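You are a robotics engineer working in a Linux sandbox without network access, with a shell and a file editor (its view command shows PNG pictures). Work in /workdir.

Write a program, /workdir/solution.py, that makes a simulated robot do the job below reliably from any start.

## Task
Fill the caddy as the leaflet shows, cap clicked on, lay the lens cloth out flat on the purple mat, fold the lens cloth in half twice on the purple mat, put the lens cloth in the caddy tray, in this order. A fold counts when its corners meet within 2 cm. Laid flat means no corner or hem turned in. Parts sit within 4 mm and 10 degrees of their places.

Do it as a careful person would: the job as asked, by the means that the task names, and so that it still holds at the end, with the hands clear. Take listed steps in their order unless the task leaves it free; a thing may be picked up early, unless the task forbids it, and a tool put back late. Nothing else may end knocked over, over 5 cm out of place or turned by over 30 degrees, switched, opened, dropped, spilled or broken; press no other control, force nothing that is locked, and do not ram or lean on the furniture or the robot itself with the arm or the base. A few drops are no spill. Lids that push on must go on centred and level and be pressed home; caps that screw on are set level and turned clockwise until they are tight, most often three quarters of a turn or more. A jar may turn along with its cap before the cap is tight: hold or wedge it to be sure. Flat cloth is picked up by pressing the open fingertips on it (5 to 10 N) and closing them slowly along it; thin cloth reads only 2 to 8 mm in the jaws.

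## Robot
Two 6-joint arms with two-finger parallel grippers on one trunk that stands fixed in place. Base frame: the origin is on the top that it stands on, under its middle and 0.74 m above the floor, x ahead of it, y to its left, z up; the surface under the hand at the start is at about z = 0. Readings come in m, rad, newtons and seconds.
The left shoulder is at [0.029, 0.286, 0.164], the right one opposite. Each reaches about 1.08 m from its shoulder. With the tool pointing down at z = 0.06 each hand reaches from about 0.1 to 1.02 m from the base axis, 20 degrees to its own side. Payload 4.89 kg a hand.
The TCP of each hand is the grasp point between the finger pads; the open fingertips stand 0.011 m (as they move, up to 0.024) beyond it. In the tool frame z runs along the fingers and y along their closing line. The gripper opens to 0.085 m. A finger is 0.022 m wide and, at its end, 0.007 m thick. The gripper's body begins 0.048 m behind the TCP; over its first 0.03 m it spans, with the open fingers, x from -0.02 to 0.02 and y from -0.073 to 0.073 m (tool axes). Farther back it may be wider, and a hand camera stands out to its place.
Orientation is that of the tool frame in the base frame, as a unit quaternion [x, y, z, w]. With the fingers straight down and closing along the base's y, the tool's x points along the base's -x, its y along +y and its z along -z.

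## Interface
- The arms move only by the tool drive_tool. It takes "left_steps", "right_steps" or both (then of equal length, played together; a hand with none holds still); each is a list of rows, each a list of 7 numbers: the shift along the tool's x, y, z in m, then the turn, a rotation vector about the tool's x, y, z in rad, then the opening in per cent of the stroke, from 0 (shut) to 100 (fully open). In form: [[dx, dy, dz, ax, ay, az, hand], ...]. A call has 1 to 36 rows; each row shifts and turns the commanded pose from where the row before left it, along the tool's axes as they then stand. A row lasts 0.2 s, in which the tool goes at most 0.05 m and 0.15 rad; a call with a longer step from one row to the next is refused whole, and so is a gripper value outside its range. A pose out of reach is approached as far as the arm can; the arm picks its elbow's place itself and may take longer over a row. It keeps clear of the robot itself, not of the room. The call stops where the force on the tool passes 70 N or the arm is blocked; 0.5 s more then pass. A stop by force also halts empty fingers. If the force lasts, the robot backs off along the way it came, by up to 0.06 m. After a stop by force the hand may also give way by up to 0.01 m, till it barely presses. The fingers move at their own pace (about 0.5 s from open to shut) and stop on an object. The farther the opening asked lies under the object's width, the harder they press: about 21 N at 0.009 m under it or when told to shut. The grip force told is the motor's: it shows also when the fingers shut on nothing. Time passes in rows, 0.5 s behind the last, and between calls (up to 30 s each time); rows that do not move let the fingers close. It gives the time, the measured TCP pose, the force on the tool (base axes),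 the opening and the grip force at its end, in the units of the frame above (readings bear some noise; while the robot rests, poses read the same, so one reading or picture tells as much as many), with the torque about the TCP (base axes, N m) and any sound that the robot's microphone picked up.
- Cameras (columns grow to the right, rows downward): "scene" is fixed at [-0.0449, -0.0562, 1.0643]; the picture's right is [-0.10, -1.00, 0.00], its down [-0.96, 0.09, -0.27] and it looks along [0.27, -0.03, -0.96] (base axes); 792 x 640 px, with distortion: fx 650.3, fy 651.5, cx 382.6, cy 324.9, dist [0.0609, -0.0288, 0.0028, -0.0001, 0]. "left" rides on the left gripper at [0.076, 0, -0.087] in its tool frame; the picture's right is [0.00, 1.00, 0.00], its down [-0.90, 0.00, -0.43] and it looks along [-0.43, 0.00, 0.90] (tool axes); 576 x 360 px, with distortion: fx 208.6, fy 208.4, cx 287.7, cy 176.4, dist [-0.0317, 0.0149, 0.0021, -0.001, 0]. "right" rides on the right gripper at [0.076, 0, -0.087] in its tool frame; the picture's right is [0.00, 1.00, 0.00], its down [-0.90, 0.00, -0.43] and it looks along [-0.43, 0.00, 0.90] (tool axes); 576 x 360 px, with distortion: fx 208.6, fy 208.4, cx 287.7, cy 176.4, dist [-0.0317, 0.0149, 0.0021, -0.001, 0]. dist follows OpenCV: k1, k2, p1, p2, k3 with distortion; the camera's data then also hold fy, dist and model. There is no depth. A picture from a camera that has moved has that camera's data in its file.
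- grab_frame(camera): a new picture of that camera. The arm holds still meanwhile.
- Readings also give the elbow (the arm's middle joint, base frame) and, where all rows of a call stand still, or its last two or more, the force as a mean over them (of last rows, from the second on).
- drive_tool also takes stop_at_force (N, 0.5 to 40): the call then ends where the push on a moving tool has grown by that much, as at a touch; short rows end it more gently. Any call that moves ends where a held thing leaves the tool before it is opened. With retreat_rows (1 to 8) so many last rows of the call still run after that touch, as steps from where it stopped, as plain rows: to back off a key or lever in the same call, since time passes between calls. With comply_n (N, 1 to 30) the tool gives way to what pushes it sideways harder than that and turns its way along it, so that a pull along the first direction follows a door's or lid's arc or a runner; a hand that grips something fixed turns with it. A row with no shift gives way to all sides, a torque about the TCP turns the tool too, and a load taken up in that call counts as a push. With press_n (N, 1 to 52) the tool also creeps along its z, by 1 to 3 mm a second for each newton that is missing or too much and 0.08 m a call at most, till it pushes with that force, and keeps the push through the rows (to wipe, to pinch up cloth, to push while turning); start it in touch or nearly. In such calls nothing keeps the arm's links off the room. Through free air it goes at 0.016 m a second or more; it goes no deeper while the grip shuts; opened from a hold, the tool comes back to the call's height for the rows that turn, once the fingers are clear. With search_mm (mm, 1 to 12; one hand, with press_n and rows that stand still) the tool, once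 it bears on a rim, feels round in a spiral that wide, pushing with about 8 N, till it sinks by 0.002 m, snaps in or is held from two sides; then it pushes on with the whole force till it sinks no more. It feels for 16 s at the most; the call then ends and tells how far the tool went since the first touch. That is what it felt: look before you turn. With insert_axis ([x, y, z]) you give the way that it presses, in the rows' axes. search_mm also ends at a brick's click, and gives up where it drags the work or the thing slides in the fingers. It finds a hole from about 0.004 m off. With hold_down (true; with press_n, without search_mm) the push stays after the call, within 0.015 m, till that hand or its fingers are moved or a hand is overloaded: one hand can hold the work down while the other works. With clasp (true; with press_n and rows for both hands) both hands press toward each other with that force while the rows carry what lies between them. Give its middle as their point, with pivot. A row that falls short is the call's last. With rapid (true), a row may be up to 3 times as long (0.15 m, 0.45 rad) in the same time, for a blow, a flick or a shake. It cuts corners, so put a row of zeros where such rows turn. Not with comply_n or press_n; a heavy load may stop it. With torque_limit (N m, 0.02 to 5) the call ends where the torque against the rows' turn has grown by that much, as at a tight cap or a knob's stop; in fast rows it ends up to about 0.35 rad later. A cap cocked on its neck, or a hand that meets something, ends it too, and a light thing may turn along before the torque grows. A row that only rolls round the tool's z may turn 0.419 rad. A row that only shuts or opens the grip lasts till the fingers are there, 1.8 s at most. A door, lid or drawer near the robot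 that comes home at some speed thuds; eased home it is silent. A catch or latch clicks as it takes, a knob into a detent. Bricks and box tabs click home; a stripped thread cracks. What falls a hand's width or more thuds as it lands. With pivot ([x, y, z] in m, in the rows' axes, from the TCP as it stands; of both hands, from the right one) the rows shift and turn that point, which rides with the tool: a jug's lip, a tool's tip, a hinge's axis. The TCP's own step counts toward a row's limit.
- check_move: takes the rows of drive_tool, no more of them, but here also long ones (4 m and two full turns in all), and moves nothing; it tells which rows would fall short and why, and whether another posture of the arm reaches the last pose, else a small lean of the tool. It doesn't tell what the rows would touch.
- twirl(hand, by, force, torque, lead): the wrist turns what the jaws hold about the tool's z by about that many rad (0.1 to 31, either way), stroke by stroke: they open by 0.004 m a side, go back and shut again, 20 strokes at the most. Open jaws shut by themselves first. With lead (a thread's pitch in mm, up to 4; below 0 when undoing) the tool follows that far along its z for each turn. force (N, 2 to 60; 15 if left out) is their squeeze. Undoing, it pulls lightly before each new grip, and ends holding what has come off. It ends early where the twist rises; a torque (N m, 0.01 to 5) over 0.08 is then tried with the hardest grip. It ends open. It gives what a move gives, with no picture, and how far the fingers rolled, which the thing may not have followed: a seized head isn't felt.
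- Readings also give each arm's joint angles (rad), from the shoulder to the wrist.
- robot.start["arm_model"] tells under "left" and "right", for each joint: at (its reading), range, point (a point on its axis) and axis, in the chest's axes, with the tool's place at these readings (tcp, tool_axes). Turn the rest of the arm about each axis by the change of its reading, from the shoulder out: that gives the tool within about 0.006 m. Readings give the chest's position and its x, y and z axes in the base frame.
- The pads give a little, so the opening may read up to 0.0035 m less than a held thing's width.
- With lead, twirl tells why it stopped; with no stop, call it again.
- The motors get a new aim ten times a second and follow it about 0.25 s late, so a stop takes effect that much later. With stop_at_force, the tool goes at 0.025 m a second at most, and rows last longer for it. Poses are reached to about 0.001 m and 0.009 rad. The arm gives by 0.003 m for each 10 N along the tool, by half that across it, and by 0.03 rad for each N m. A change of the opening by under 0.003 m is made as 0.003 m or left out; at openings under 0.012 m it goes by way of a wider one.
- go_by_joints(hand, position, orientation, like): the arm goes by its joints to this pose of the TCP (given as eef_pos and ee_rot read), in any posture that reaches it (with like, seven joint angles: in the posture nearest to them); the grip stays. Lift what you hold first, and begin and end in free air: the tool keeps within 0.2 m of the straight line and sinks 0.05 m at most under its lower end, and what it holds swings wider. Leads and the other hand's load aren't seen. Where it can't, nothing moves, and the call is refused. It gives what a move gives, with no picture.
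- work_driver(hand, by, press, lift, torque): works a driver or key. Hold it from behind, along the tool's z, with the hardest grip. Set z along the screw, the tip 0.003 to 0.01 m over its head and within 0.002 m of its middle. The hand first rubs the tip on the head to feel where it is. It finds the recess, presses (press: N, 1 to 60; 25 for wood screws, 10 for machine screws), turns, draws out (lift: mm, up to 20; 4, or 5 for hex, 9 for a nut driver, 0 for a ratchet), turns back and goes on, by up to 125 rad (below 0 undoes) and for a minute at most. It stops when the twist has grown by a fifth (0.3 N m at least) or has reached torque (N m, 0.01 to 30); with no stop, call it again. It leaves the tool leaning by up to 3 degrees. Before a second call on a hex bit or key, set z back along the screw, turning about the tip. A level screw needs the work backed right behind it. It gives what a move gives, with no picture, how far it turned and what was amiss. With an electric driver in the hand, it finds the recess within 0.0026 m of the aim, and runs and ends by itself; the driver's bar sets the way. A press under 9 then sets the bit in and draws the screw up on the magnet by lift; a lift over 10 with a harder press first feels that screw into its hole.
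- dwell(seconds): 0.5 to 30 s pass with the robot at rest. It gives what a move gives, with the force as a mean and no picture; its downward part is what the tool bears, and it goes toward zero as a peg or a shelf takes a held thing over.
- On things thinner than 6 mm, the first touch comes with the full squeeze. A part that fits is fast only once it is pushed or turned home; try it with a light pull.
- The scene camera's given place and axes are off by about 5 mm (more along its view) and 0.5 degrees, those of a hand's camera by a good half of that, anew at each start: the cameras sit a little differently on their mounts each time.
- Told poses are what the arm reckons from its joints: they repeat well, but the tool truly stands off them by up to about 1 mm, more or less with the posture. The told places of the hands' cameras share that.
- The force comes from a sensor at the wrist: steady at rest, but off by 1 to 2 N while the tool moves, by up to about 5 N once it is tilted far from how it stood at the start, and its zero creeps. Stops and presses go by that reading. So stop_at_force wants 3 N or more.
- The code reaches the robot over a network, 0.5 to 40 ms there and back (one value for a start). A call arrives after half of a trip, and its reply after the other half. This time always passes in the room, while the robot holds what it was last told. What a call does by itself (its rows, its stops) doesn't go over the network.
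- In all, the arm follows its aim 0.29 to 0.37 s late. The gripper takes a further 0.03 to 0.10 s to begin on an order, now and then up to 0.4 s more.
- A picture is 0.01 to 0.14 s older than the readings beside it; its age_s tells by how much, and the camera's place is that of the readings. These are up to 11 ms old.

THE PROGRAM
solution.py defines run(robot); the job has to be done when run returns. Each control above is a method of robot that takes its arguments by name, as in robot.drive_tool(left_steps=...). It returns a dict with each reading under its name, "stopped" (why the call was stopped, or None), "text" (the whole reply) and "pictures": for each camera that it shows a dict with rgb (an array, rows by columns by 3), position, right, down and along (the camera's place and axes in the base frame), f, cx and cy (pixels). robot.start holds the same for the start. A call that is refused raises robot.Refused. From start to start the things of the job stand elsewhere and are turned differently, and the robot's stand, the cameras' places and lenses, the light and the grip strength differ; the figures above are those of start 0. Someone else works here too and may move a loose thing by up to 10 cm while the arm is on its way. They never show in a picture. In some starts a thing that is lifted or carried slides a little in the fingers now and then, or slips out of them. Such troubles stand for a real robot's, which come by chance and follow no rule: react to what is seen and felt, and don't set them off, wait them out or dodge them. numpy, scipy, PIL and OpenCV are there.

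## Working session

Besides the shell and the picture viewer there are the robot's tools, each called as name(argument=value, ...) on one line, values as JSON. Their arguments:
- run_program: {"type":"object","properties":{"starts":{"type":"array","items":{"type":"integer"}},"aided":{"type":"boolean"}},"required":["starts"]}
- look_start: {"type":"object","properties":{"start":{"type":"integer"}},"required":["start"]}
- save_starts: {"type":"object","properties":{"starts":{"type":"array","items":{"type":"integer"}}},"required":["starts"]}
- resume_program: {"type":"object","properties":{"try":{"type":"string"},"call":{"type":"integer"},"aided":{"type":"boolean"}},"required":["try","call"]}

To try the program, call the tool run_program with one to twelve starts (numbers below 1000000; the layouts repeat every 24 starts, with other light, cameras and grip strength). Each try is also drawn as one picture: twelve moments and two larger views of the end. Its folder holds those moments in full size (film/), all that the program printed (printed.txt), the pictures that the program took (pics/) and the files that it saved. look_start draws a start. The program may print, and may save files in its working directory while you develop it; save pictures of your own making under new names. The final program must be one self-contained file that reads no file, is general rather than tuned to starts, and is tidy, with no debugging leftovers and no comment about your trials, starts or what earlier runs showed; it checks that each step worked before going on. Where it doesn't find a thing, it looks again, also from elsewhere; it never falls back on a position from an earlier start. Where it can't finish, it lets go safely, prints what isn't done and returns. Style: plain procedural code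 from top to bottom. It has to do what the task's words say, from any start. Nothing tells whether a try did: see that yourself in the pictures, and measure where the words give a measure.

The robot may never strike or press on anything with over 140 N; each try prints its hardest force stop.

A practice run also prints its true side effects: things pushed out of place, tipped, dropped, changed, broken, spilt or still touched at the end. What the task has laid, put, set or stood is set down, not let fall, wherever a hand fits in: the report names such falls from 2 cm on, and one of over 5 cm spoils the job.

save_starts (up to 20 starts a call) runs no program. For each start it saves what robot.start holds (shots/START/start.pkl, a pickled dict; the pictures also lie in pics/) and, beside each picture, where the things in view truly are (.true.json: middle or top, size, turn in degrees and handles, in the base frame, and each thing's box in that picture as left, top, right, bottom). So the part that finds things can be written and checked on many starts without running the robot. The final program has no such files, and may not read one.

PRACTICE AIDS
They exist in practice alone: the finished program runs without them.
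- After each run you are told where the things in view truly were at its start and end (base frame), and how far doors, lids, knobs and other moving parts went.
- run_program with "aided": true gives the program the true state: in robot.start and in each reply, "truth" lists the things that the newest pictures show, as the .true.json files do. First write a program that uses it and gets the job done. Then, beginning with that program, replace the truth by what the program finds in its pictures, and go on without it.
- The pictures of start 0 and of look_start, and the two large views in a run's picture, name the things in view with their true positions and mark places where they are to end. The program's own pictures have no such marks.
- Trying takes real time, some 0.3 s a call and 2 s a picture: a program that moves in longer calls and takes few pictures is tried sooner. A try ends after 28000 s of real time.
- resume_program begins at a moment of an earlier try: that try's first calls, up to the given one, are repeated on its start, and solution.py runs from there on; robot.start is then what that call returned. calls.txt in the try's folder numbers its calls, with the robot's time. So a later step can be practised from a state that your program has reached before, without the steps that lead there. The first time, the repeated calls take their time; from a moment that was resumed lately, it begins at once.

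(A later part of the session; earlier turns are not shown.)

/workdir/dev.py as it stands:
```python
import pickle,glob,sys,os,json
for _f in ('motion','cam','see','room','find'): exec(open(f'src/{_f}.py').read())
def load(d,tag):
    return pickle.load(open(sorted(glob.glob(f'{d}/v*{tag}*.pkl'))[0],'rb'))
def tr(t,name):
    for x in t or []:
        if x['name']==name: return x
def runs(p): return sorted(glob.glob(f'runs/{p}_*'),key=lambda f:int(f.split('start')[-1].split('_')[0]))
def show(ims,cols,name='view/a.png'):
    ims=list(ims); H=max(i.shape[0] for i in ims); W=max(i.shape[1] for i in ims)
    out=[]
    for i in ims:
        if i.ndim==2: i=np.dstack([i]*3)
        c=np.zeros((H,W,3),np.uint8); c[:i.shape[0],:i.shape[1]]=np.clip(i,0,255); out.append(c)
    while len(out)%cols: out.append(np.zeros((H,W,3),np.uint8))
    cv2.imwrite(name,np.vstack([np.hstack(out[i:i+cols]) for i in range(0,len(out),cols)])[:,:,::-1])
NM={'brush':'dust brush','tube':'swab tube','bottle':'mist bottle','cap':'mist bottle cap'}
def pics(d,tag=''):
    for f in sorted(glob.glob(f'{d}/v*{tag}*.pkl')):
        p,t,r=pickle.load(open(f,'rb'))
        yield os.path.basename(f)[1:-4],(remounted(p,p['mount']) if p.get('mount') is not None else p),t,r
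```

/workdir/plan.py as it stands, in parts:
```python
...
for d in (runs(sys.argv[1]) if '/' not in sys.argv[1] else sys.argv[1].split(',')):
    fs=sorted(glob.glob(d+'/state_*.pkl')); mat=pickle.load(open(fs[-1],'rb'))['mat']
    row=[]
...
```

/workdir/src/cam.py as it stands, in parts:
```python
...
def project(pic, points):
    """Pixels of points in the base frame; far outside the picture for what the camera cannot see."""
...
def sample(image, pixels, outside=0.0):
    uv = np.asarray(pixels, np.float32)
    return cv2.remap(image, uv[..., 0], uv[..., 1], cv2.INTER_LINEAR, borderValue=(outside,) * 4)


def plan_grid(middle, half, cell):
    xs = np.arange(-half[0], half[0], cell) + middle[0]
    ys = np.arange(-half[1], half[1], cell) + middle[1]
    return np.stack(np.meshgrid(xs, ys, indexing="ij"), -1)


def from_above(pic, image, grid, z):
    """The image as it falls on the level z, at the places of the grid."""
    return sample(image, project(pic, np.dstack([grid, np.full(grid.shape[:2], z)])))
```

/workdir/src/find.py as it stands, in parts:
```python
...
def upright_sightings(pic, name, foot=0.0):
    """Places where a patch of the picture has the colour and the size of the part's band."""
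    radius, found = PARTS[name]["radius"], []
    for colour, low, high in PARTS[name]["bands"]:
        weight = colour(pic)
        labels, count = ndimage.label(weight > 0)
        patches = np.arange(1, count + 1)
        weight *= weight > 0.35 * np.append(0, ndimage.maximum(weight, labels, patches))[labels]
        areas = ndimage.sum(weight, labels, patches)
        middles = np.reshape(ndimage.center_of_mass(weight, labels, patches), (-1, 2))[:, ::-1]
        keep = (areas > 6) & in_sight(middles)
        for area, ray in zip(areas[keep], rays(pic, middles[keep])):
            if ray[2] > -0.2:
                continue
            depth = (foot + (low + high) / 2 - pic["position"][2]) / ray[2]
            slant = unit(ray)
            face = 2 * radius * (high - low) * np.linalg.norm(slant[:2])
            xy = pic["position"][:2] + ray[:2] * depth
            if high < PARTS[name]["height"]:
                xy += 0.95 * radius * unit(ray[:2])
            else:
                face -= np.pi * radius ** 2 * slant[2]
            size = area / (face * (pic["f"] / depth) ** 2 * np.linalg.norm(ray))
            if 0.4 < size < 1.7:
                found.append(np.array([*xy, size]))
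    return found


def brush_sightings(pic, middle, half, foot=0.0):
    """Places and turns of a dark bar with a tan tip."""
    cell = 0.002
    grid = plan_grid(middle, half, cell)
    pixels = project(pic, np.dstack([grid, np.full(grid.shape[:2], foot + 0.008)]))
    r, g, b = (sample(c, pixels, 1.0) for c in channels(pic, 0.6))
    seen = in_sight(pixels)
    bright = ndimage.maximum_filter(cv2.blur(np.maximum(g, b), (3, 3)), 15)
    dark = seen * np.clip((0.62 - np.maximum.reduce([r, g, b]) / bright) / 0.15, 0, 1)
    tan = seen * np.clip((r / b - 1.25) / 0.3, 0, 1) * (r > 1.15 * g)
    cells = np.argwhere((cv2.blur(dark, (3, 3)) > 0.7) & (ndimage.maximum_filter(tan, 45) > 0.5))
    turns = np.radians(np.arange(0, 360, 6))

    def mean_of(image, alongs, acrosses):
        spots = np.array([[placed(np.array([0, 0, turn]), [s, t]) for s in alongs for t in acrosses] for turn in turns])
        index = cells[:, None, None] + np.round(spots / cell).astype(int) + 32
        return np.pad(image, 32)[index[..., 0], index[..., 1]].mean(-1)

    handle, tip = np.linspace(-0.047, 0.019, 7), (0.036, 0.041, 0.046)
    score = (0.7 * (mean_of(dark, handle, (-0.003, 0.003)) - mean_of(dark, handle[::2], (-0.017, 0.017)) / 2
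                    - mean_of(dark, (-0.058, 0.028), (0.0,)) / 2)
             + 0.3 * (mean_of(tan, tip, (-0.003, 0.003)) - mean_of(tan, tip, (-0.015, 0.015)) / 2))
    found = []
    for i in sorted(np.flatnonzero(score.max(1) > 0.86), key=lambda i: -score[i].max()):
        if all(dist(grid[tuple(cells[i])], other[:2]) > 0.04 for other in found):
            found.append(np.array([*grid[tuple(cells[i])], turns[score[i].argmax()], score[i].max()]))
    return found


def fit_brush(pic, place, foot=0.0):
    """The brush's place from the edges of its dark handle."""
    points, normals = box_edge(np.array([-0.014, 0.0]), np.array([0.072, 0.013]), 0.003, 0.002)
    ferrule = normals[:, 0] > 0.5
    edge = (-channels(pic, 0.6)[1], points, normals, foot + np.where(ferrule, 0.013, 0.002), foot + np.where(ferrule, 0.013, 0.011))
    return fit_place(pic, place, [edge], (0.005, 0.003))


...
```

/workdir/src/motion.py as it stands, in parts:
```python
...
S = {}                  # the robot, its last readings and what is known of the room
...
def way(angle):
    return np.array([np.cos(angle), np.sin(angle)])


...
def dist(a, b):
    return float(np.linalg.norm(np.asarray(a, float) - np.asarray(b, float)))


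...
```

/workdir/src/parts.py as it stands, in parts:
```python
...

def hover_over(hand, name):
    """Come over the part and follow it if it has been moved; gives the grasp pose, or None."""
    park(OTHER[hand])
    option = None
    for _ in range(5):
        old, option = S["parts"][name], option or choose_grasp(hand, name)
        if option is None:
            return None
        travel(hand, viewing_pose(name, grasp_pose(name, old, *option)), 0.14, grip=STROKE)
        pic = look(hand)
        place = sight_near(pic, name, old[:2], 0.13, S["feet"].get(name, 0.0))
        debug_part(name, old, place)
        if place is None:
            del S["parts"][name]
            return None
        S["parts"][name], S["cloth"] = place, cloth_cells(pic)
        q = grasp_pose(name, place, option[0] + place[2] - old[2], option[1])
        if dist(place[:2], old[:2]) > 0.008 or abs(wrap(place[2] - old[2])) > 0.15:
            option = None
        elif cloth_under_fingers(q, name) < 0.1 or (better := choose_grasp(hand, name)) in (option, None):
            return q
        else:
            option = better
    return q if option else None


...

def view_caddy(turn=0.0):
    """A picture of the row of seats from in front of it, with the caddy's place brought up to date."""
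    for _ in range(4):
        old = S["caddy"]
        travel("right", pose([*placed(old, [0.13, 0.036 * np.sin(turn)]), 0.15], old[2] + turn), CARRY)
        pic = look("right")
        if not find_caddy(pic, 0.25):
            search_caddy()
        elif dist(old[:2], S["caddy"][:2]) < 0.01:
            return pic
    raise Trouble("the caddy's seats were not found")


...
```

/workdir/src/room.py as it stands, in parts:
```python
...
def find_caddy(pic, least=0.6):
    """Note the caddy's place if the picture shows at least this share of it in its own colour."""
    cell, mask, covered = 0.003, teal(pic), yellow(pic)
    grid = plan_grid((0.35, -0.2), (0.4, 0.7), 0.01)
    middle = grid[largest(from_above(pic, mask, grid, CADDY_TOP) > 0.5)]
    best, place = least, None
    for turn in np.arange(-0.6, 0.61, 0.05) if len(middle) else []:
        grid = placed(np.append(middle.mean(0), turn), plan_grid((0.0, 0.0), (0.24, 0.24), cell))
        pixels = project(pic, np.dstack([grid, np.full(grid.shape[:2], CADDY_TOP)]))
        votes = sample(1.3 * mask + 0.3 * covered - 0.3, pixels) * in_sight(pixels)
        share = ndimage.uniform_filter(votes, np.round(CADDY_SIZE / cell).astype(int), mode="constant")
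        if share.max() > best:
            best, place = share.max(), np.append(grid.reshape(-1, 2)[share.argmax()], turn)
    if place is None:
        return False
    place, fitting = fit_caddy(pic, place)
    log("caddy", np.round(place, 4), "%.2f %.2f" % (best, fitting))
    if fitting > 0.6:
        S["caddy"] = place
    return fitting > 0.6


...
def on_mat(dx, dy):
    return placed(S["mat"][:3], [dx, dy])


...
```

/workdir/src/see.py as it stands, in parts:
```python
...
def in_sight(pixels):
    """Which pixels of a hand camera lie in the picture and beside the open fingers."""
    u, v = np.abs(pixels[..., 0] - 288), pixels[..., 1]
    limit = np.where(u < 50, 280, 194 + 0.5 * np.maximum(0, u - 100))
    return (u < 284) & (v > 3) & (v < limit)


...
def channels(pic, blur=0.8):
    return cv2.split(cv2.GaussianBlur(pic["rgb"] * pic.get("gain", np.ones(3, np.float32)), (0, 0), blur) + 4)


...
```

```bash
cd /workdir && grep -v "^  check" runs/038_start50/log.txt | tail -32 | cut -c1-230; echo; grep -v "^  check" runs/038_start52/log.txt | tail -24 | cut -c1-230
```

```text
[drawn] #280 t=455/832 l 263 47 77 h-1.6 w30.0 | r 261 -204 76 h-1.6 w30.3  C 226 52 4, 220 -215 3, 496 -219 8, 496 48 3 open 0.97 top 15
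smooth [-1.  0.] 0.25 (0, 1) [-50.   9. -38.  -9.]
[view] #282 t=458/837 l 460 290 299 h-1.6 w85.1 | r 370 -89 360 h-0.0 w85.1  C 226 52 4, 220 -215 3, 496 -219 8, 496 48 3 open 0.97 top 15
   area 0.958 lacks [0, 6, 5, 3, 4, 7] blunt [3, 5, 5, 5]
[drawn] #288 t=467/853 l 496 40 77 h-1.6 w30.0 | r 495 -210 76 h-1.6 w30.0  C 270 56 7, 260 -211 3, 532 -218 8, 519 49 3 open 0.94 top 15
smooth [ 1. -0.] 0.25 (1, 0) [45. -8. 47.  7.]
[view] #290 t=471/859 l 461 289 301 h-1.6 w85.1 | r 371 -88 360 h-0.0 w85.1  C 270 56 7, 260 -211 3, 532 -218 8, 519 49 3 open 0.94 top 15
   area 0.947 lacks [2, 9, 9, 0, 6, 12] blunt [3, 0, 3, 1]
plan 0.9 -1
[pinch] #296 t=487/890 l 278 19 46 h-3.1 w4.1 | r 269 -174 47 h3.1 w4.8  C 269 40 6, 261 -178 7, 526 -218 6, 519 49 3 open 0.87 top 33
[taut] #298 t=492/901 l 540 22 328 h-3.1 w3.0 | r 540 -162 330 h3.2 w1.9 stopped in row 3 (right hand): the force on the tool changed by as muc C 543 12 283, 532 -175 295, 562 -184 56, 557 79 80 open 0.16 top 315
[stroked] #304 t=505/934 l 270 43 22 h-3.1 w57.0 | r 269 -191 23 h3.2 w57.3  C 264 28 3, 262 -198 3, 526 -207 11, 523 67 3 open 0.91 top 22
[view] #307 t=513/944 l 460 290 301 h-1.6 w84.7 | r 370 -89 360 h-0.0 w85.1  C 264 28 3, 262 -199 3, 526 -207 11, 523 67 3 open 0.92 top 22
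   area 0.914 lacks [6, 16, 34, -1, 22, 13] blunt [4, 2, 5, 6]
[drawn] #316 t=526/963 l 522 -199 75 h0.0 w30.0 | r 267 -199 76 h-0.0 w30.0  C 255 28 4, 266 -238 3, 530 -233 12, 521 37 3 open 0.94 top 16
smooth [-0. -1.] 0.12 (1, 0) [ -9. -46.   9. -36.]
[view] #318 t=530/969 l 461 290 300 h-1.6 w85.1 | r 369 -88 360 h-0.0 w84.7  C 255 28 4, 266 -238 3, 530 -233 12, 521 37 3 open 0.94 top 16
   area 0.938 lacks [4, 13, 12, 1, 6, 10] blunt [12, 1, 5, 0]
  #320 t=534 STOP stopped in row 13 (left hand): the arm was blocked (arm near the other arm); the commanded pose is now the measured one []
[drawn] #326 t=543/986 l 516 45 77 h-0.0 w30.0 | r 258 38 85 h0.0 w29.6  C 266 32 3, 284 -216 4, 551 -192 12, 533 79 3 open 0.97 top 17
smooth [0. 1.] 0.25 (0, 1) [ 11.  45. -11.  57.]
[view] #328 t=544/988 l 516 44 102 h-0.0 w85.1 | r 259 38 122 h0.0 w84.7  C 266 32 3, 284 -216 4, 551 -192 12, 533 79 3 open 0.97 top 17
   area 0.435 lacks [174, 63, 12, -15, 101, 99] blunt [92, 0, 13, 0]
[view] #342 t=546/997 l 515 45 120 h-0.0 w85.1 | r 260 39 141 h0.0 w84.7  C 266 32 3, 284 -216 4, 551 -192 12, 533 79 3 open 0.97 top 17
   area 0.506 lacks [167, 51, 11, -18, 100, 80] blunt [1, 1, 11, 0]
[pinch] #358 t=564/1030 l 516 44 130 h-0.0 w85.1 | r 534 -152 45 h0.2 w2.2  C 268 32 3, 283 -216 4, 550 -172 13, 535 65 3 open 0.93 top 32
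[view] #367 t=574/1053 l 516 44 130 h-0.0 w85.1 | r 456 0 448 h0.1 w85.1  C 425 27 3, 479 -71 3, 484 23 8, 504 4 5 open 0.21 top 67
   area 0.180 lacks [165, 212, 128, 140, 221, 187] blunt [10, 44, 0, 8]
[view] #369 t=576/1057 l 516 44 138 h-0.0 w85.1 | r 456 0 448 h0.1 w85.1  C 425 27 3, 479 -71 3, 484 23 8, 504 4 5 open 0.21 top 67
   area 0.184 lacks [165, 211, 124, 138, 218, 188] blunt [9, 45, 1, 9]
TROUBLE the lens cloth could not be picked up
[end] #458 t=586/1130 l 516 44 138 h-0.0 w85.1 | r 456 1 448 h0.1 w85.1  C 425 27 3, 479 -71 3, 484 23 8, 504 4 5 open 0.21 top 67

[pinch] #249 t=467/828 l 238 70 46 h1.6 w3.2 | r 440 74 44 h1.6 w2.5  C 233 84 8, 220 -168 3, 479 -186 10, 444 85 6 open 0.91 top 31
[taut] #251 t=472/845 l 170 80 331 h0.0 w3.2 | r 168 -120 329 h-0.0 w2.5 stopped in row 4 (left hand): the force on the tool changed by as much C 192 88 293, 158 86 75, 134 -165 78, 178 -123 291 open 0.18 top 316
[stroked] #256 t=485/879 l 441 99 23 h0.0 w56.9 | r 441 -150 23 h-0.0 w57.6  C 458 102 3, 197 90 3, 189 -152 19, 451 -155 3 open 0.89 top 25
[view] #259 t=489/887 l 410 338 300 h-1.6 w85.3 | r 321 -40 360 h-0.0 w85.3  C 458 102 3, 197 90 3, 189 -152 19, 451 -156 3 open 0.89 top 25
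   area 0.894 lacks [7, 15, 26, 20, 28, 8] blunt [9, 10, 7, 10]
[drawn] #266 t=499/903 l 444 -151 78 h-0.0 w29.9 | r 193 -150 77 h0.0 w29.9  C 459 74 3, 196 64 3, 189 -192 3, 449 -199 3 open 0.93 top 16
smooth [-0. -1.] 0.25 (1, 0) [-10. -38.  10. -41.]
[view] #268 t=503/907 l 409 339 300 h-1.6 w85.3 | r 321 -40 360 h0.0 w85.3  C 459 74 3, 196 64 3, 189 -192 3, 449 -199 3 open 0.93 top 16
   area 0.943 lacks [5, 6, 20, 6, 21, 7] blunt [1, 8, 8, 10]
  #270 t=507 STOP stopped in row 13 (left hand): the arm was blocked (arm near the other arm); the commanded pose is now the measured one []
  #275 t=515 STOP stopped in row 8 (right hand): the arm was blocked (hand on the other arm); the commanded pose is now the measured one []
[drawn] #276 t=516/927 l 446 83 78 h0.0 w29.5 | r 200 77 93 h-0.0 w29.9  C 459 130 3, 200 65 3, 222 -179 3, 477 -143 3 open 0.92 top 21
smooth [0. 1.] 0.25 (0, 1) [10. 61. -9. 70.]
[view] #278 t=518/930 l 447 83 102 h-0.0 w85.0 | r 200 77 126 h-0.0 w85.3  C 459 130 3, 200 65 3, 222 -179 3, 477 -143 3 open 0.92 top 21
   area 0.399 lacks [183, 70, 21, -10, 115, 112] blunt [3, 3, 11, 8]
[view] #296 t=520/947 l 447 83 114 h0.0 w85.0 | r 200 77 144 h-0.0 w85.3  C 459 130 3, 200 65 3, 222 -179 3, 477 -143 3 open 0.92 top 21
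   area 0.453 lacks [176, 58, 22, -7, 122, 93] blunt [3, 21, 8, 8]
[pinch] #312 t=532/971 l 447 83 116 h0.0 w85.0 | r 460 -105 45 h0.0 w2.5  C 466 118 3, 200 66 3, 222 -179 3, 476 -125 3 open 0.90 top 33
[view] #321 t=544/999 l 447 83 116 h0.0 w85.0 | r 326 159 400 h-0.0 w85.3  C 312 -18 14, 334 91 3, 199 83 3, 223 -41 6 open 0.35 top 53
   area 0.163 lacks [141, 155, 99, 79, 209, 201] blunt [4, 20, 82, 23]
[view] #327 t=546/1004 l 447 83 121 h-0.0 w85.0 | r 326 159 400 h-0.0 w85.3  C 312 -18 14, 334 91 3, 199 83 3, 223 -41 6 open 0.35 top 53
   area 0.160 lacks [140, 155, 99, 81, 210, 202] blunt [4, 20, 89, 25]
TROUBLE the lens cloth could not be picked up
[end] #396 t=554/1071 l 447 83 121 h-0.0 w85.0 | r 326 158 399 h0.0 w85.3  C 312 -18 14, 334 91 3, 199 83 3, 223 -41 6 open 0.35 top 53
```

```bash
cd /workdir && grep -H "STOP" runs/03[678]_*/log.txt | grep -v "snap" | sed -E 's/runs\/(...)_start([0-9]+)\/log.txt: */\1_\2 /; s/; the commanded pose is now the measured one//' | cut -c1-170 | head -70; grep -h "check:" runs/03[78]_*/log.txt | sed -E 's/[0-9.]+/N/g' | sort | uniq -c | sort -rn | head
```

```text
036_16 #55 t=110 STOP stopped in row 2 (left hand): the held thing left the tool []
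036_16 #180 t=352 STOP stopped in row 2 (left hand): the held thing left the tool []
036_22 #245 t=471 STOP stopped in row 2 (right hand): the held thing left the tool []
036_23 #149 t=290 STOP stopped in row 2 (left hand): the held thing left the tool []
036_3 #110 t=213 STOP stopped in row 1 (right hand): the force on the tool passed its limit at 70 N (the readings are from after the stop) []
036_3 #214 t=408 STOP stopped in row 2 (right hand): the held thing left the tool []
036_4 #232 t=464 STOP stopped in row 2 (left hand): the held thing left the tool []
036_4 #236 t=474 STOP stopped in row 2 (left hand): the held thing left the tool []
036_5 #55 t=106 STOP stopped in row 2 (left hand): the held thing left the tool []
036_8 #36 t=74 STOP stopped in row 3 (right hand): the force on the tool passed its limit at 70 N (the readings are from after the stop) []
036_8 #46 t=90 STOP stopped in row 2 (right hand): the force on the tool passed its limit at 70 N (the readings are from after the stop) []
036_8 #88 t=184 STOP stopped in row 3 (left hand): the force on the tool passed its limit at 76 N (the readings are from after the stop) (hand on the other arm); the comm
036_8 #131 t=271 STOP stopped in row 2 (left hand): the held thing left the tool []
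037_48 #73 t=102 STOP stopped in row 5 (right hand): the held thing left the tool []
037_52 #250 t=477 STOP stopped in row 25 (left hand): the force on the tool passed its limit at 70 N (the readings are from after the stop) []
037_52 #428 t=879 STOP stopped in row 25 (left hand): the force on the tool passed its limit at 70 N (the readings are from after the stop) []
037_54 #86 t=115 STOP stopped in row 4 (right hand): the held thing left the tool ['heard: thud']
037_54 #165 t=254 STOP stopped in row 2 (left hand): the held thing left the tool []
037_54 #338 t=631 STOP stopped in row 1 (left hand): the held thing left the tool []
037_55 #69 t=122 STOP stopped in row 3 (right hand): it sank and bears again, or is held from two sides []
037_57 #232 t=433 STOP stopped in row 2 (left hand): the held thing left the tool []
037_58 #166 t=329 STOP stopped in row 2 (right hand): the held thing left the tool []
037_62 #362 t=716 STOP stopped in row 2 (left hand): the held thing left the tool []
037_65 #207 t=420 STOP stopped in row 2 (right hand): the held thing left the tool []
037_65 #267 t=530 STOP stopped in row 2 (right hand): the held thing left the tool []
037_65 #357 t=704 STOP stopped in row 2 (right hand): the held thing left the tool []
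038_50 #320 t=534 STOP stopped in row 13 (left hand): the arm was blocked (arm near the other arm) []
038_52 #270 t=507 STOP stopped in row 13 (left hand): the arm was blocked (arm near the other arm) []
038_52 #275 t=515 STOP stopped in row 8 (right hand): the arm was blocked (hand on the other arm) []
038_53 #38 t=46 STOP stopped in row 12 (right hand): the held thing left the tool ['heard: thud']
038_53 #98 t=118 STOP stopped in row 3 (right hand): it sank and bears again, or is held from two sides []
038_53 #217 t=358 STOP stopped in row 2 (left hand): the held thing left the tool []
038_64 #130 t=204 STOP stopped in row 2 (right hand): the held thing left the tool []
038_64 #251 t=433 STOP stopped in row 13 (left hand): the arm was blocked (arm near the other arm) []
038_64 #261 t=449 STOP stopped in row 13 (left hand): the arm was blocked (arm near the other arm) []
038_64 #341 t=599 STOP stopped in row 13 (left hand): the arm was blocked (arm near the other arm) []
038_64 #342 t=600 STOP stopped in row 3 (left hand): the arm was blocked (arm near the other arm) []
038_64 #351 t=614 STOP stopped in row 13 (left hand): the arm was blocked (arm near the other arm) []
038_64 #361 t=630 STOP stopped in row 13 (left hand): the arm was blocked (arm near the other arm) []
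038_67 #138 t=257 STOP stopped in row 2 (right hand): the held thing left the tool []
     58   check: right hand would fall short: row N, N, N, N, N, N (row N: the arm would meet the other arm; short by N m and N rad; no clear posture reaches t
     36   check: right hand would fall short: row N, N, N, N, N, N (row N: the arm would meet the other arm; short by N m and N rad; another posture of the arm
     26   check: left hand would fall short: row N, N, N, N, N, N, N (row N: the arm would meet the other arm; short by N m and N rad; no clear posture reac
     17   check: left hand would fall short: row N (row N: the arm would meet the other arm; short by N m and N rad; another posture of the arm reaches the las
     15   check: right hand would fall short: row N, N, N, N, N, N (row N: the arm would meet the other arm; short by N m and N rad; no clear posture reaches th
     15   check: left hand would fall short: row N, N, N, N (row N: the arm would meet the other arm; short by N m and N rad; another posture of the arm reaches 
     13   check: left hand would fall short: row N, N, N, N (row N: the arm would meet the other arm; short by N m and N rad; another posture of the arm reache
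     12   check: right hand would fall short: row N, N, N, N, N, N (row N: the arm would meet the other arm; short by N m and N rad; another posture of the arm 
     11   check: left hand would fall short: row N, N (row N: the arm would meet the other arm; short by N m and N rad; another posture of the arm reaches the 
      9   check: right hand would fall short: row N, N, N (row N: the arm would meet the other arm; short by N m and N rad; no clear posture reaches the last p
```

```bash
cd /workdir && python3 - <<'P'
import pickle,numpy as np
s=pickle.load(open('shots/0/start.pkl','rb'))
print(s['arm_model'])
P
grep -v "^  check" runs/038_start57/log.txt | cut -c1-200 | head -50;  grep -v "^  check" runs/038_start61/log.txt | cut -c1-200 | head
```

```text
{'left': {'at': [0.22742, 0.06056, 0.0, 1.56085, 1.62176, 1.57045, 0.22724], 'range': [[-2.96706, 2.96706], [-1.65806, 1.95477], [0.0, 0.0], [0.03491, 2.86234], [-1.15192, 4.76475], [-2.96706, 2.96706], [-3.05433, 3.05433]], 'point': [[0.06, 0.42, 0.0], [0.0289, 0.2856, 0.0], [0.0289, 0.2856, 0.0], [0.0835, 0.4074, 0.4243], [0.4649, 0.3191, 0.4044], [0.4362, 0.1954, 0.4044], [0.5337, 0.1728, 0.3044]], 'axis': [[0.0, 0.0, -1.0], [0.2255, 0.9742, 0.0], [0.0, 0.0, 0.0], [0.2255, 0.9742, 0.0], [-0.2255, -0.9742, 0.0], [0.9742, -0.2255, 0.0003], [-0.0002, 0.0003, 1.0]], 'slides': [False, False, False, False, False, False, False], 'tcp': [0.5337, 0.1727, 0.1624], 'tool_axes': [[-1.0, 0.0002, -0.0002], [0.0002, 1.0, -0.0003], [0.0002, -0.0003, -1.0]]}, 'right': {'at': [0.16947, 0.03351, 0.0, 1.81322, 1.84691, 1.5701, 0.16947], 'range': [[-2.96706, 2.96706], [-1.65806, 1.95477], [0.0, 0.0], [0.03491, 2.86234], [-1.15192, 4.76475], [-2.96706, 2.96706], [-3.05433, 3.05433]], 'point': [[0.06, -0.42, 0.0], [0.0367, -0.284, 0.0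], [0.0367, -0.284, 0.0], [0.0728, -0.4107, 0.4248], [0.4446, -0.3471, 0.318], [0.4232, -0.2219, 0.318], [0.5218, -0.205, 0.2181]], 'axis': [[0.0, 0.0, 1.0], [-0.1686, 0.9857, 0.0], [0.0, 0.0, 0.0], [-0.1686, 0.9857, 0.0], [0.1686, -0.9857, 0.0], [-0.9857, -0.1686, -0.0003], [0.0002, 0.0007, -1.0]], 'slides': [False, False, False, False, False, False, False], 'tcp': [0.5218, -0.2049, 0.076], 'tool_axes': [[-1.0, 0.0001, -0.0002], [0.0001, 1.0, 0.0007], [0.0002, 0.0007, -1.0]]}}
caddy [ 0.3002 -0.3313  0.0005] 0.97 1.00
[surveyed] #18 t=27/40 r 210 60 250 h1.8 w85.2  
part brush survey err [0.5 0.1] close err along -0.2 across 0.8 yaw 359.3
clearance 0.015 cloth 0.00
[shut] #24 t=34/48 r 326 198 27 h0.8 w13.2  
part brush survey err [-0.7  0.3] close err along -0.2 across 0.7 yaw 360.3
caddy [ 0.3007 -0.3318  0.001 ] 0.90 1.00
slide [-0.00958469  0.          3.14159265]
[down] #29 t=42/61 r 396 -325 47 h1.6 w12.8  
[search] #30 t=60/90 r 393 -330 44 h1.6 w12.8  
caddy [ 0.3006 -0.3351  0.0033] 0.44 1.00
sits brush None
part brush survey err [1.7 5.3] close err along -2.1 across 0.2 yaw 360.0
clearance 0.015 cloth 0.00
[shut] #40 t=74/107 r 393 -327 44 h-1.6 w12.8  
part brush survey err [0.2 2.1] close err along -2.1 across 0.2 yaw 360.0
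caddy [ 0.3007 -0.3347  0.001 ] 0.90 0.99
slide [0.00995336 0.         6.28318531]
[down] #45 t=80/117 r 395 -326 44 h-1.6 w12.8  
caddy [ 0.3005 -0.3351  0.0041] 0.44 1.00
sits brush None
part brush survey err [-0.3  2.4] close err along -2.9 across 0.9 yaw 359.4
clearance 0.015 cloth 0.00
[shut] #55 t=93/133 r 396 -326 44 h-1.6 w13.2  
part brush survey err [-0.1  2.9] close err along -2.9 across -0.1 yaw 359.4
caddy [ 3.014e-01 -3.346e-01 -1.000e-04] 0.90 1.00
slide [0.00994352 0.         6.28318531]
[down] #60 t=100/143 r 395 -327 44 h-1.6 w12.8  
caddy [ 0.3009 -0.3351  0.0023] 0.44 1.00
sits brush None
part brush [ 0.39537386 -0.33659965 -1.57089226] None
[pinch] #108 t=164/245 r 98 205 44 h0.3 w4.0  
TROUBLE the brush was not found
[end] #146 t=218/344 r 331 -90 251 h-1.6 w84.8  
caddy [ 0.3496 -0.2822 -0.0057] 0.95 1.00
[surveyed] #40 t=46/69 r 380 -40 250 h-1.6 w85.3  
[pinch] #79 t=93/142 r 167 190 46 h0.8 w4.3  
TROUBLE the brush was not found
[end] #115 t=144/234 r 380 -40 250 h-1.6 w85.3  
```

```bash
cd /workdir && cat > /tmp/b1.py <<'P'
exec(open('dev.py').read())
ims=[]
for d,tags in (('runs/038_start57',['view_caddy','hover_over']),('runs/038_start61',['survey'])):
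    k=0
    for n,p,t,r in pics(d,''):
        if not any(x in n for x in tags): continue
        b=tr(t,'dust brush')
        if b is None: continue
        uv=project(p,np.array(b['centre']))
        if not (0<uv[0]<576 and 0<uv[1]<360): continue
        x0,y0=int(np.clip(uv[0]-70,0,436)),int(np.clip(uv[1]-50,0,260))
        im=cv2.resize(p['rgb'][y0:y0+100,x0:x0+140],None,fx=2.5,fy=2.5,interpolation=cv2.INTER_CUBIC)
        cv2.putText(im,d[-2:]+n,(3,14),0,0.5,(255,0,0),1); ims.append(im); k+=1
        if k>=8: break
show(ims,4)
P
python3 /tmp/b1.py
```

```text
(no output)
```

View /workdir/view/a.png

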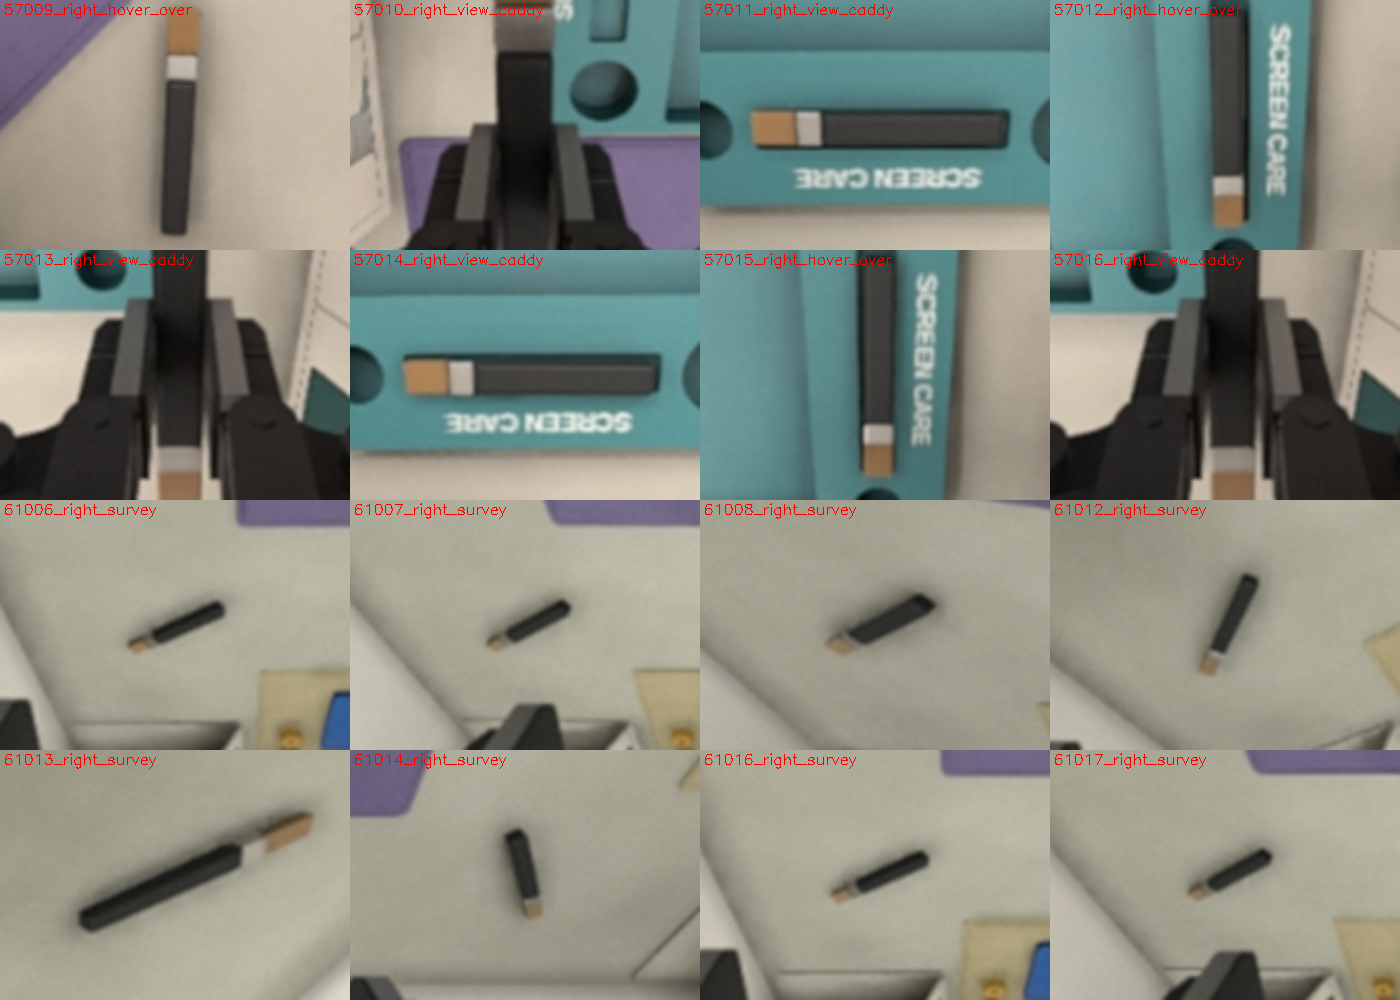

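```bash
cd /workdir && cat > /tmp/b2.py <<'P'
exec(open('dev.py').read())
src=open('src/find.py').read().replace('score.max(1) > 0.86','score.max(1) > 0.5'); exec(src)
rows=[]
for d in runs('037')+runs('038')+runs('015')+runs('014'):
    st=sorted(glob.glob(d+'/state_*.pkl'))
    if not st: continue
    S.update(pickle.load(open(st[-1],'rb')))
    if 'mat' not in S: continue
    seen={}
    for n,p,t,r in pics(d,''):
        kind=n.split('_',2)[2]
        if kind not in('survey','hover_over','view_caddy'): continue
        b=tr(t,'dust brush')
        if b is None or b['centre'][2]>0.03: continue
        seen[kind]=seen.get(kind,0)+1
        if seen[kind]>(4 if kind=='survey' else 2): continue
        c=np.array(b['centre']); foot=0.0155 if c[2]>0.015 else 0.0
        ends=np.array([c+s*np.append(way(np.radians(b['yaw'])),0) for s in(-.05,0,.05)])
        vis=in_sight(project(p,ends)).all()
        if kind=='survey': f=brush_sightings(p,on_mat(-.05,0),(.38,.46),foot)
        else: f=brush_sightings(p,c[:2],(.2,.2),foot)
        good=[s[3] for s in f if dist(s[:2],c[:2])<0.012]; bad=[s[3] for s in f if dist(s[:2],c[:2])>0.04]
        rows.append((d[5:],n[:3],kind,vis,foot,max(good+[0]),max(bad+[0]),dist(c,p['position'])))
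pickle.dump(rows,open('/tmp/b2.pkl','wb'))
for kind in('survey','hover_over','view_caddy'):
    g=np.array([r[5] for r in rows if r[2]==kind and r[3]]); b=np.array([r[6] for r in rows if r[2]==kind])
    print(kind,len(g),np.round(np.percentile(g,[0,5,10,25,50]),2),'bad',np.round(np.sort(b)[::-1][:12],2))
print([(r[0],r[1],r[2][:4],round(r[5],2),round(r[7],2)) for r in rows if r[3] and r[5]<0.86])
P
time python3 /tmp/b2.py
```

```text
survey 80 [0.   0.   0.62 0.83 0.9 ] bad [0.92 0.88 0.87 0.86 0.86 0.85 0.85 0.84 0.84 0.84 0.81 0.8 ]
hover_over 31 [0.95 0.96 0.96 0.99 1.  ] bad [0.93 0.75 0.6  0.56 0.55 0.52 0.   0.   0.   0.   0.   0.  ]
view_caddy 54 [0.97 1.   1.   1.   1.  ] bad [0.65 0.61 0.61 0.54 0.52 0.51 0.51 0.51 0.5  0.   0.   0.  ]
[('037_start48', '006', 'surv', np.float64(0.81), 0.52), ('037_start50', '007', 'surv', np.float64(0.82), 0.41), ('037_start52', '006', 'surv', 0, 0.52), ('037_start52', '007', 'surv', 0, 0.49), ('037_start52', '008', 'surv', 0, 0.45), ('037_start54', '007', 'surv', np.float64(0.85), 0.47), ('037_start54', '008', 'surv', np.float64(0.85), 0.49), ('037_start55', '006', 'surv', np.float64(0.84), 0.45), ('037_start55', '007', 'surv', np.float64(0.79), 0.4), ('037_start55', '008', 'surv', np.float64(0.85), 0.37), ('038_start50', '007', 'surv', np.float64(0.83), 0.41), ('038_start52', '006', 'surv', 0, 0.52), ('038_start52', '007', 'surv', 0, 0.49), ('038_start52', '008', 'surv', 0, 0.44), ('038_start53', '006', 'surv', np.float64(0.81), 0.44), ('038_start53', '007', 'surv', np.float64(0.79), 0.39), ('038_start54', '007', 'surv', np.float64(0.84), 0.47), ('038_start54', '008', 'surv', np.float64(0.83), 0.49), ('038_start61', '006', 'surv', np.float64(0.75), 0.46), ('038_start61', '007', 'surv', 0, 0.5), ('038_start61', '008', 'surv',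 0, 0.52), ('038_start63', '006', 'surv', np.float64(0.83), 0.48), ('038_start63', '007', 'surv', np.float64(0.8), 0.43), ('038_start63', '008', 'surv', np.float64(0.83), 0.39), ('038_start64', '006', 'surv', np.float64(0.69), 0.5), ('038_start64', '007', 'surv', np.float64(0.79), 0.49), ('038_start67', '006', 'surv', np.float64(0.82), 0.56), ('015_start7', '006', 'surv', np.float64(0.76), 0.46), ('015_start7', '007', 'surv', np.float64(0.79), 0.41), ('015_start7', '008', 'surv', np.float64(0.84), 0.37), ('015_start12', '006', 'surv', np.float64(0.84), 0.45)]
real	0m28.202s
user	0m18.759s
sys	0m9.377s
```

```bash
cd /workdir && cat > /tmp/b3.py <<'P'
exec(open('dev.py').read())
ims=[]
for d,ns in (('runs/038_start57',['011','014','017']),('runs/038_start61',['006','007','008','009','010','011','012','013','014']),('runs/038_start52',['006','007','008','009']),('runs/038_start64',['006','007','008'])):
    S.update(pickle.load(open(sorted(glob.glob(d+'/state_*.pkl'))[-1],'rb')))
    for n,p,t,r in pics(d,''):
        if n[:3] not in ns: continue
        b=tr(t,'dust brush')
        if b is None: print(d[-2:],n,'no truth'); continue
        c=np.array(b['centre']); foot=0.0155 if c[2]>0.015 else 0.0
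        tip=c+0.041*np.append(way(np.radians(b['yaw'])),0)
        uv=project(p,tip); R,G,B=[sample(k,uv[None,None])[0,0] for k in channels(p,0.6)]
        f=brush_sightings(p,c[:2],(.1,.1),foot)
        print(d[-2:],n,'gain',np.round(p['gain'],2),'tip r/b %.2f r/g %.2f'%(R/B,R/G),in_sight(uv),[np.round(s,3) for s in f],[fit_brush(p,s[:3],foot)[1] for s in f])
        g=plan_grid(c[:2],(.08,.08),0.0007); ims.append(from_above(p,p['rgb'],g,foot+0.008)); cv2.putText(ims[-1],d[-2:]+' '+n[:3],(3,14),0,0.5,(255,0,0),1)
show(ims,6)
P
python3 /tmp/b3.py
```

```text
57 011_right_view_caddy gain [0.94 1.   1.1 ] tip r/b 1.67 r/g 1.24 True [array([ 0.393, -0.339,  4.712,  1.   ])] [0.5131578947368421]
57 014_right_view_caddy gain [0.94 1.   1.1 ] tip r/b 1.67 r/g 1.24 True [array([ 0.395, -0.339,  4.712,  1.   ])] [0.5]
57 017_right_view_caddy gain [0.94 1.   1.1 ] tip r/b 1.67 r/g 1.24 True [array([ 0.395, -0.339,  4.712,  1.   ])] [0.5]
61 006_right_survey gain [0.99 1.   1.11] tip r/b 1.31 r/g 1.14 True [] []
61 007_right_survey gain [0.99 1.   1.11] tip r/b 1.30 r/g 1.14 True [] []
61 008_right_survey gain [0.99 1.   1.11] tip r/b 1.30 r/g 1.15 True [] []
61 009_right_survey gain [0.99 1.   1.11] tip r/b nan r/g nan False [] []
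61 010_right_survey gain [0.99 1.   1.11] tip r/b nan r/g nan False [] []
61 011_right_survey gain [0.99 1.   1.11] tip r/b nan r/g nan False [] []
61 012_right_survey gain [0.99 1.   1.11] tip r/b 1.42 r/g 1.18 True [] []
61 013_right_survey gain [0.99 1.   1.11] tip r/b 1.51 r/g 1.22 True [array([0.597, 0.303, 0.524, 0.964])] [1.0]
61 014_right_survey gain [0.99 1.   1.11] tip r/b 1.25 r/g 1.13 True [] []
52 006_right_survey gain [0.96 1.   1.13] tip r/b 1.38 r/g 1.17 True [] []
52 007_right_survey gain [0.96 1.   1.13] tip r/b 1.41 r/g 1.17 True [] []
52 008_right_survey gain [0.96 1.   1.13] tip r/b 0.96 r/g 1.00 True [] []
52 009_right_survey gain [0.96 1.   1.13] tip r/b nan r/g nan False [] []
64 006_right_survey gain [0.97 1.   1.04] tip r/b 1.44 r/g 1.19 True [] []
64 007_right_survey gain [0.97 1.   1.04] tip r/b 1.39 r/g 1.18 True [] []
64 008_right_survey gain [0.97 1.   1.04] tip r/b 1.40 r/g 1.18 True [array([0.407, 0.287, 6.178, 0.876])] [1.0]/tmp/b3.py:13: RuntimeWarning: invalid value encountered in scalar divide
  print(d[-2:],n,'gain',np.round(p['gain'],2),'tip r/b %.2f r/g %.2f'%(R/B,R/G),in_sight(uv),[np.round(s,3) for s in f],[fit_brush(p,s[:3],foot)[1] for s in f])
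```

View /workdir/view/a.png

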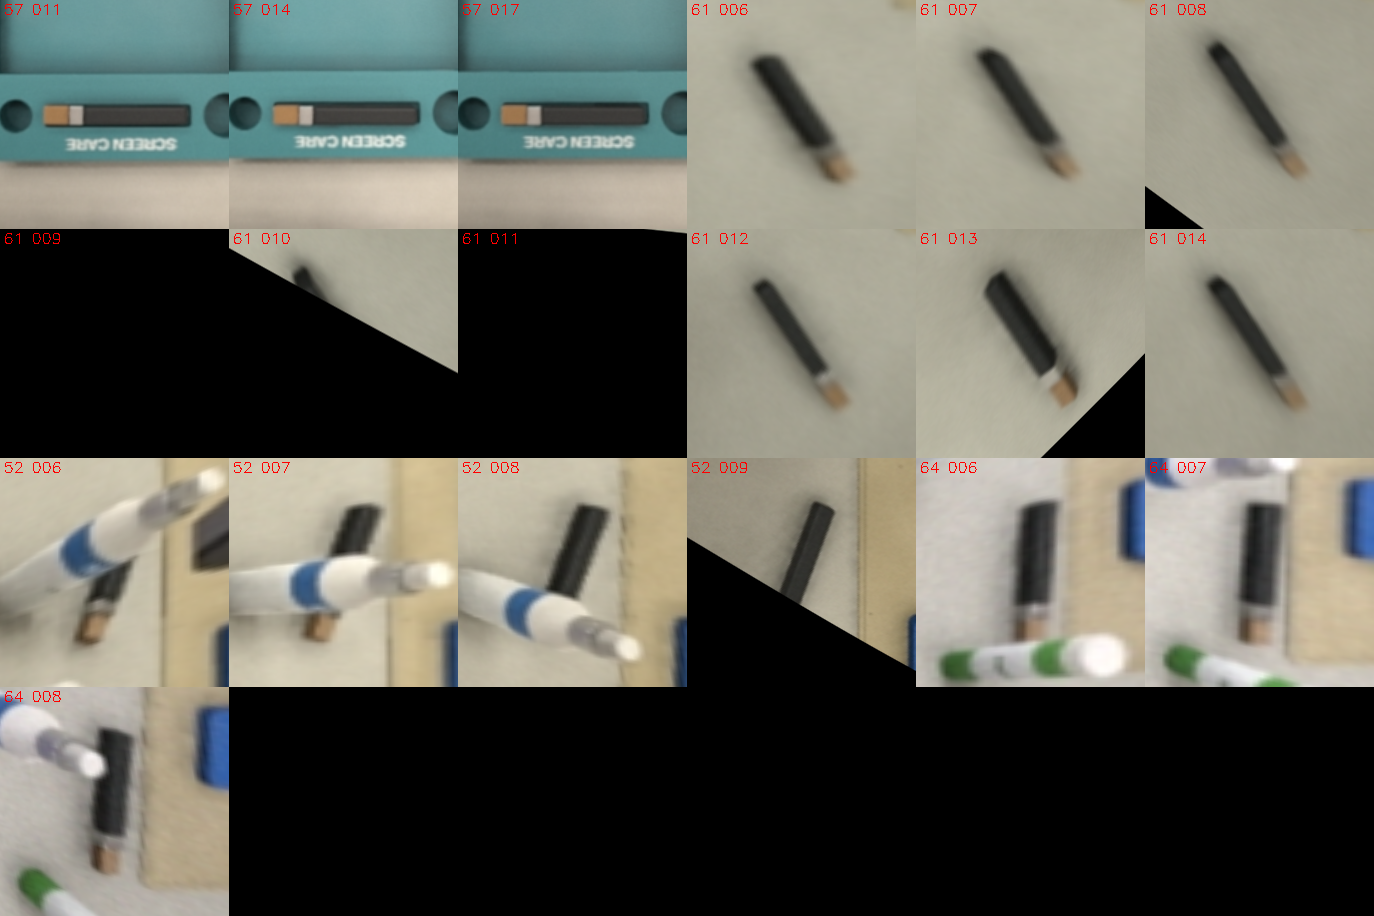

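```bash
cd /workdir && cat > /tmp/b4.py <<'P'
exec(open('dev.py').read())
src=open('src/find.py').read().replace('score.max(1) > 0.86','score.max(1) > 0.6')
src=src.replace("tan = seen * np.clip((r / b - 1.25) / 0.3, 0, 1) * (r > 1.15 * g)","tan = seen * np.clip((r / g - 1.05) / 0.09, 0, 1) * np.clip((g / b - 1.02) / 0.06, 0, 1) * (g < 1.6 * b)")
exec(src)
rows=[]; ims=[]
for d in runs('037')+runs('038')+runs('015')+runs('014'):
    st=sorted(glob.glob(d+'/state_*.pkl'))
    if not st: continue
    S.update(pickle.load(open(st[-1],'rb')))
    if 'mat' not in S: continue
    seen={}; b0=None
    for n,p,t,r in pics(d,''):
        kind=n.split('_',2)[2]
        if kind not in('survey','hover_over','view_caddy'): continue
        b=tr(t,'dust brush') or b0; b0=b
        if b is None or b['centre'][2]>0.03: continue
        seen[kind]=seen.get(kind,0)+1
        if seen[kind]>(9 if kind=='survey' else 1): continue
        c=np.array(b['centre']); foot=0.0155 if c[2]>0.015 else 0.0
        ends=np.array([c+s*np.append(way(np.radians(b['yaw'])),0) for s in(-.05,0,.05)])
        vis=in_sight(project(p,ends)).all()
        if kind=='survey': f=brush_sightings(p,on_mat(-.05,0),(.38,.46),foot)
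        else: f=brush_sightings(p,c[:2],(.2,.2),foot)
        good=[s[3] for s in f if dist(s[:2],c[:2])<0.012]; bad=[s for s in f if dist(s[:2],c[:2])>0.04]
        rows.append((d[5:],n[:3],kind,vis,foot,max(good+[0]),max([s[3] for s in bad]+[0]),dist(c,p['position'])))
        for s in bad:
            if s[3]>0.78:
                g=plan_grid(s[:2],(.08,.08),0.001); im=from_above(p,p['rgb'],g,foot+0.008); cv2.putText(im,d[5:8]+d[-2:]+' '+n[:3]+' %.2f'%s[3],(3,14),0,0.4,(255,0,0),1);cv2.putText(im,'%.2f %.2f'%tuple(s[:2]-S['mat'][:2]),(3,150),0,0.4,(255,0,0),1); ims.append((s[3],im))
for kind in('survey','hover_over','view_caddy'):
    g=np.array([r[5] for r in rows if r[2]==kind and r[3]]); b=np.array([r[6] for r in rows if r[2]==kind])
    print(kind,len(g),np.round(np.percentile(g,[0,5,10,25,50]),2),'bad',np.round(np.sort(b)[::-1][:12],2))
print([(r[0][-2:],r[1],r[2][:4],float(round(r[5],2))) for r in rows if r[3] and r[5]<0.8])
show([i for s,i in sorted(ims,key=lambda x:-x[0])][:32],8)
P
time python3 /tmp/b4.py
```

```text
survey 112 [0.   0.   0.9  0.99 1.  ] bad [0.7  0.69 0.68 0.67 0.66 0.66 0.65 0.65 0.65 0.65 0.65 0.64]
hover_over 27 [1. 1. 1. 1. 1.] bad [0 0 0 0 0 0 0 0 0 0 0 0]
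view_caddy 27 [1. 1. 1. 1. 1.] bad [0.63 0.61 0.61 0.   0.   0.   0.   0.   0.   0.   0.   0.  ]
[('52', '006', 'surv', 0.0), ('52', '007', 'surv', 0.0), ('52', '008', 'surv', 0.0), ('52', '006', 'surv', 0.0), ('52', '007', 'surv', 0.0), ('52', '008', 'surv', 0.0), ('53', '016', 'surv', 0.0)]Traceback (most recent call last):
  File "/tmp/b4.py", line 33, in <module>
    show([i for s,i in sorted(ims,key=lambda x:-x[0])][:32],8)
    ~~~~^^^^^^^^^^^^^^^^^^^^^^^^^^^^^^^^^^^^^^^^^^^^^^^^^^^^^^
  File "<string>", line 10, in show
ValueError: max() iterable argument is empty

real	0m20.415s
user	0m18.251s
sys	0m2.662s
```

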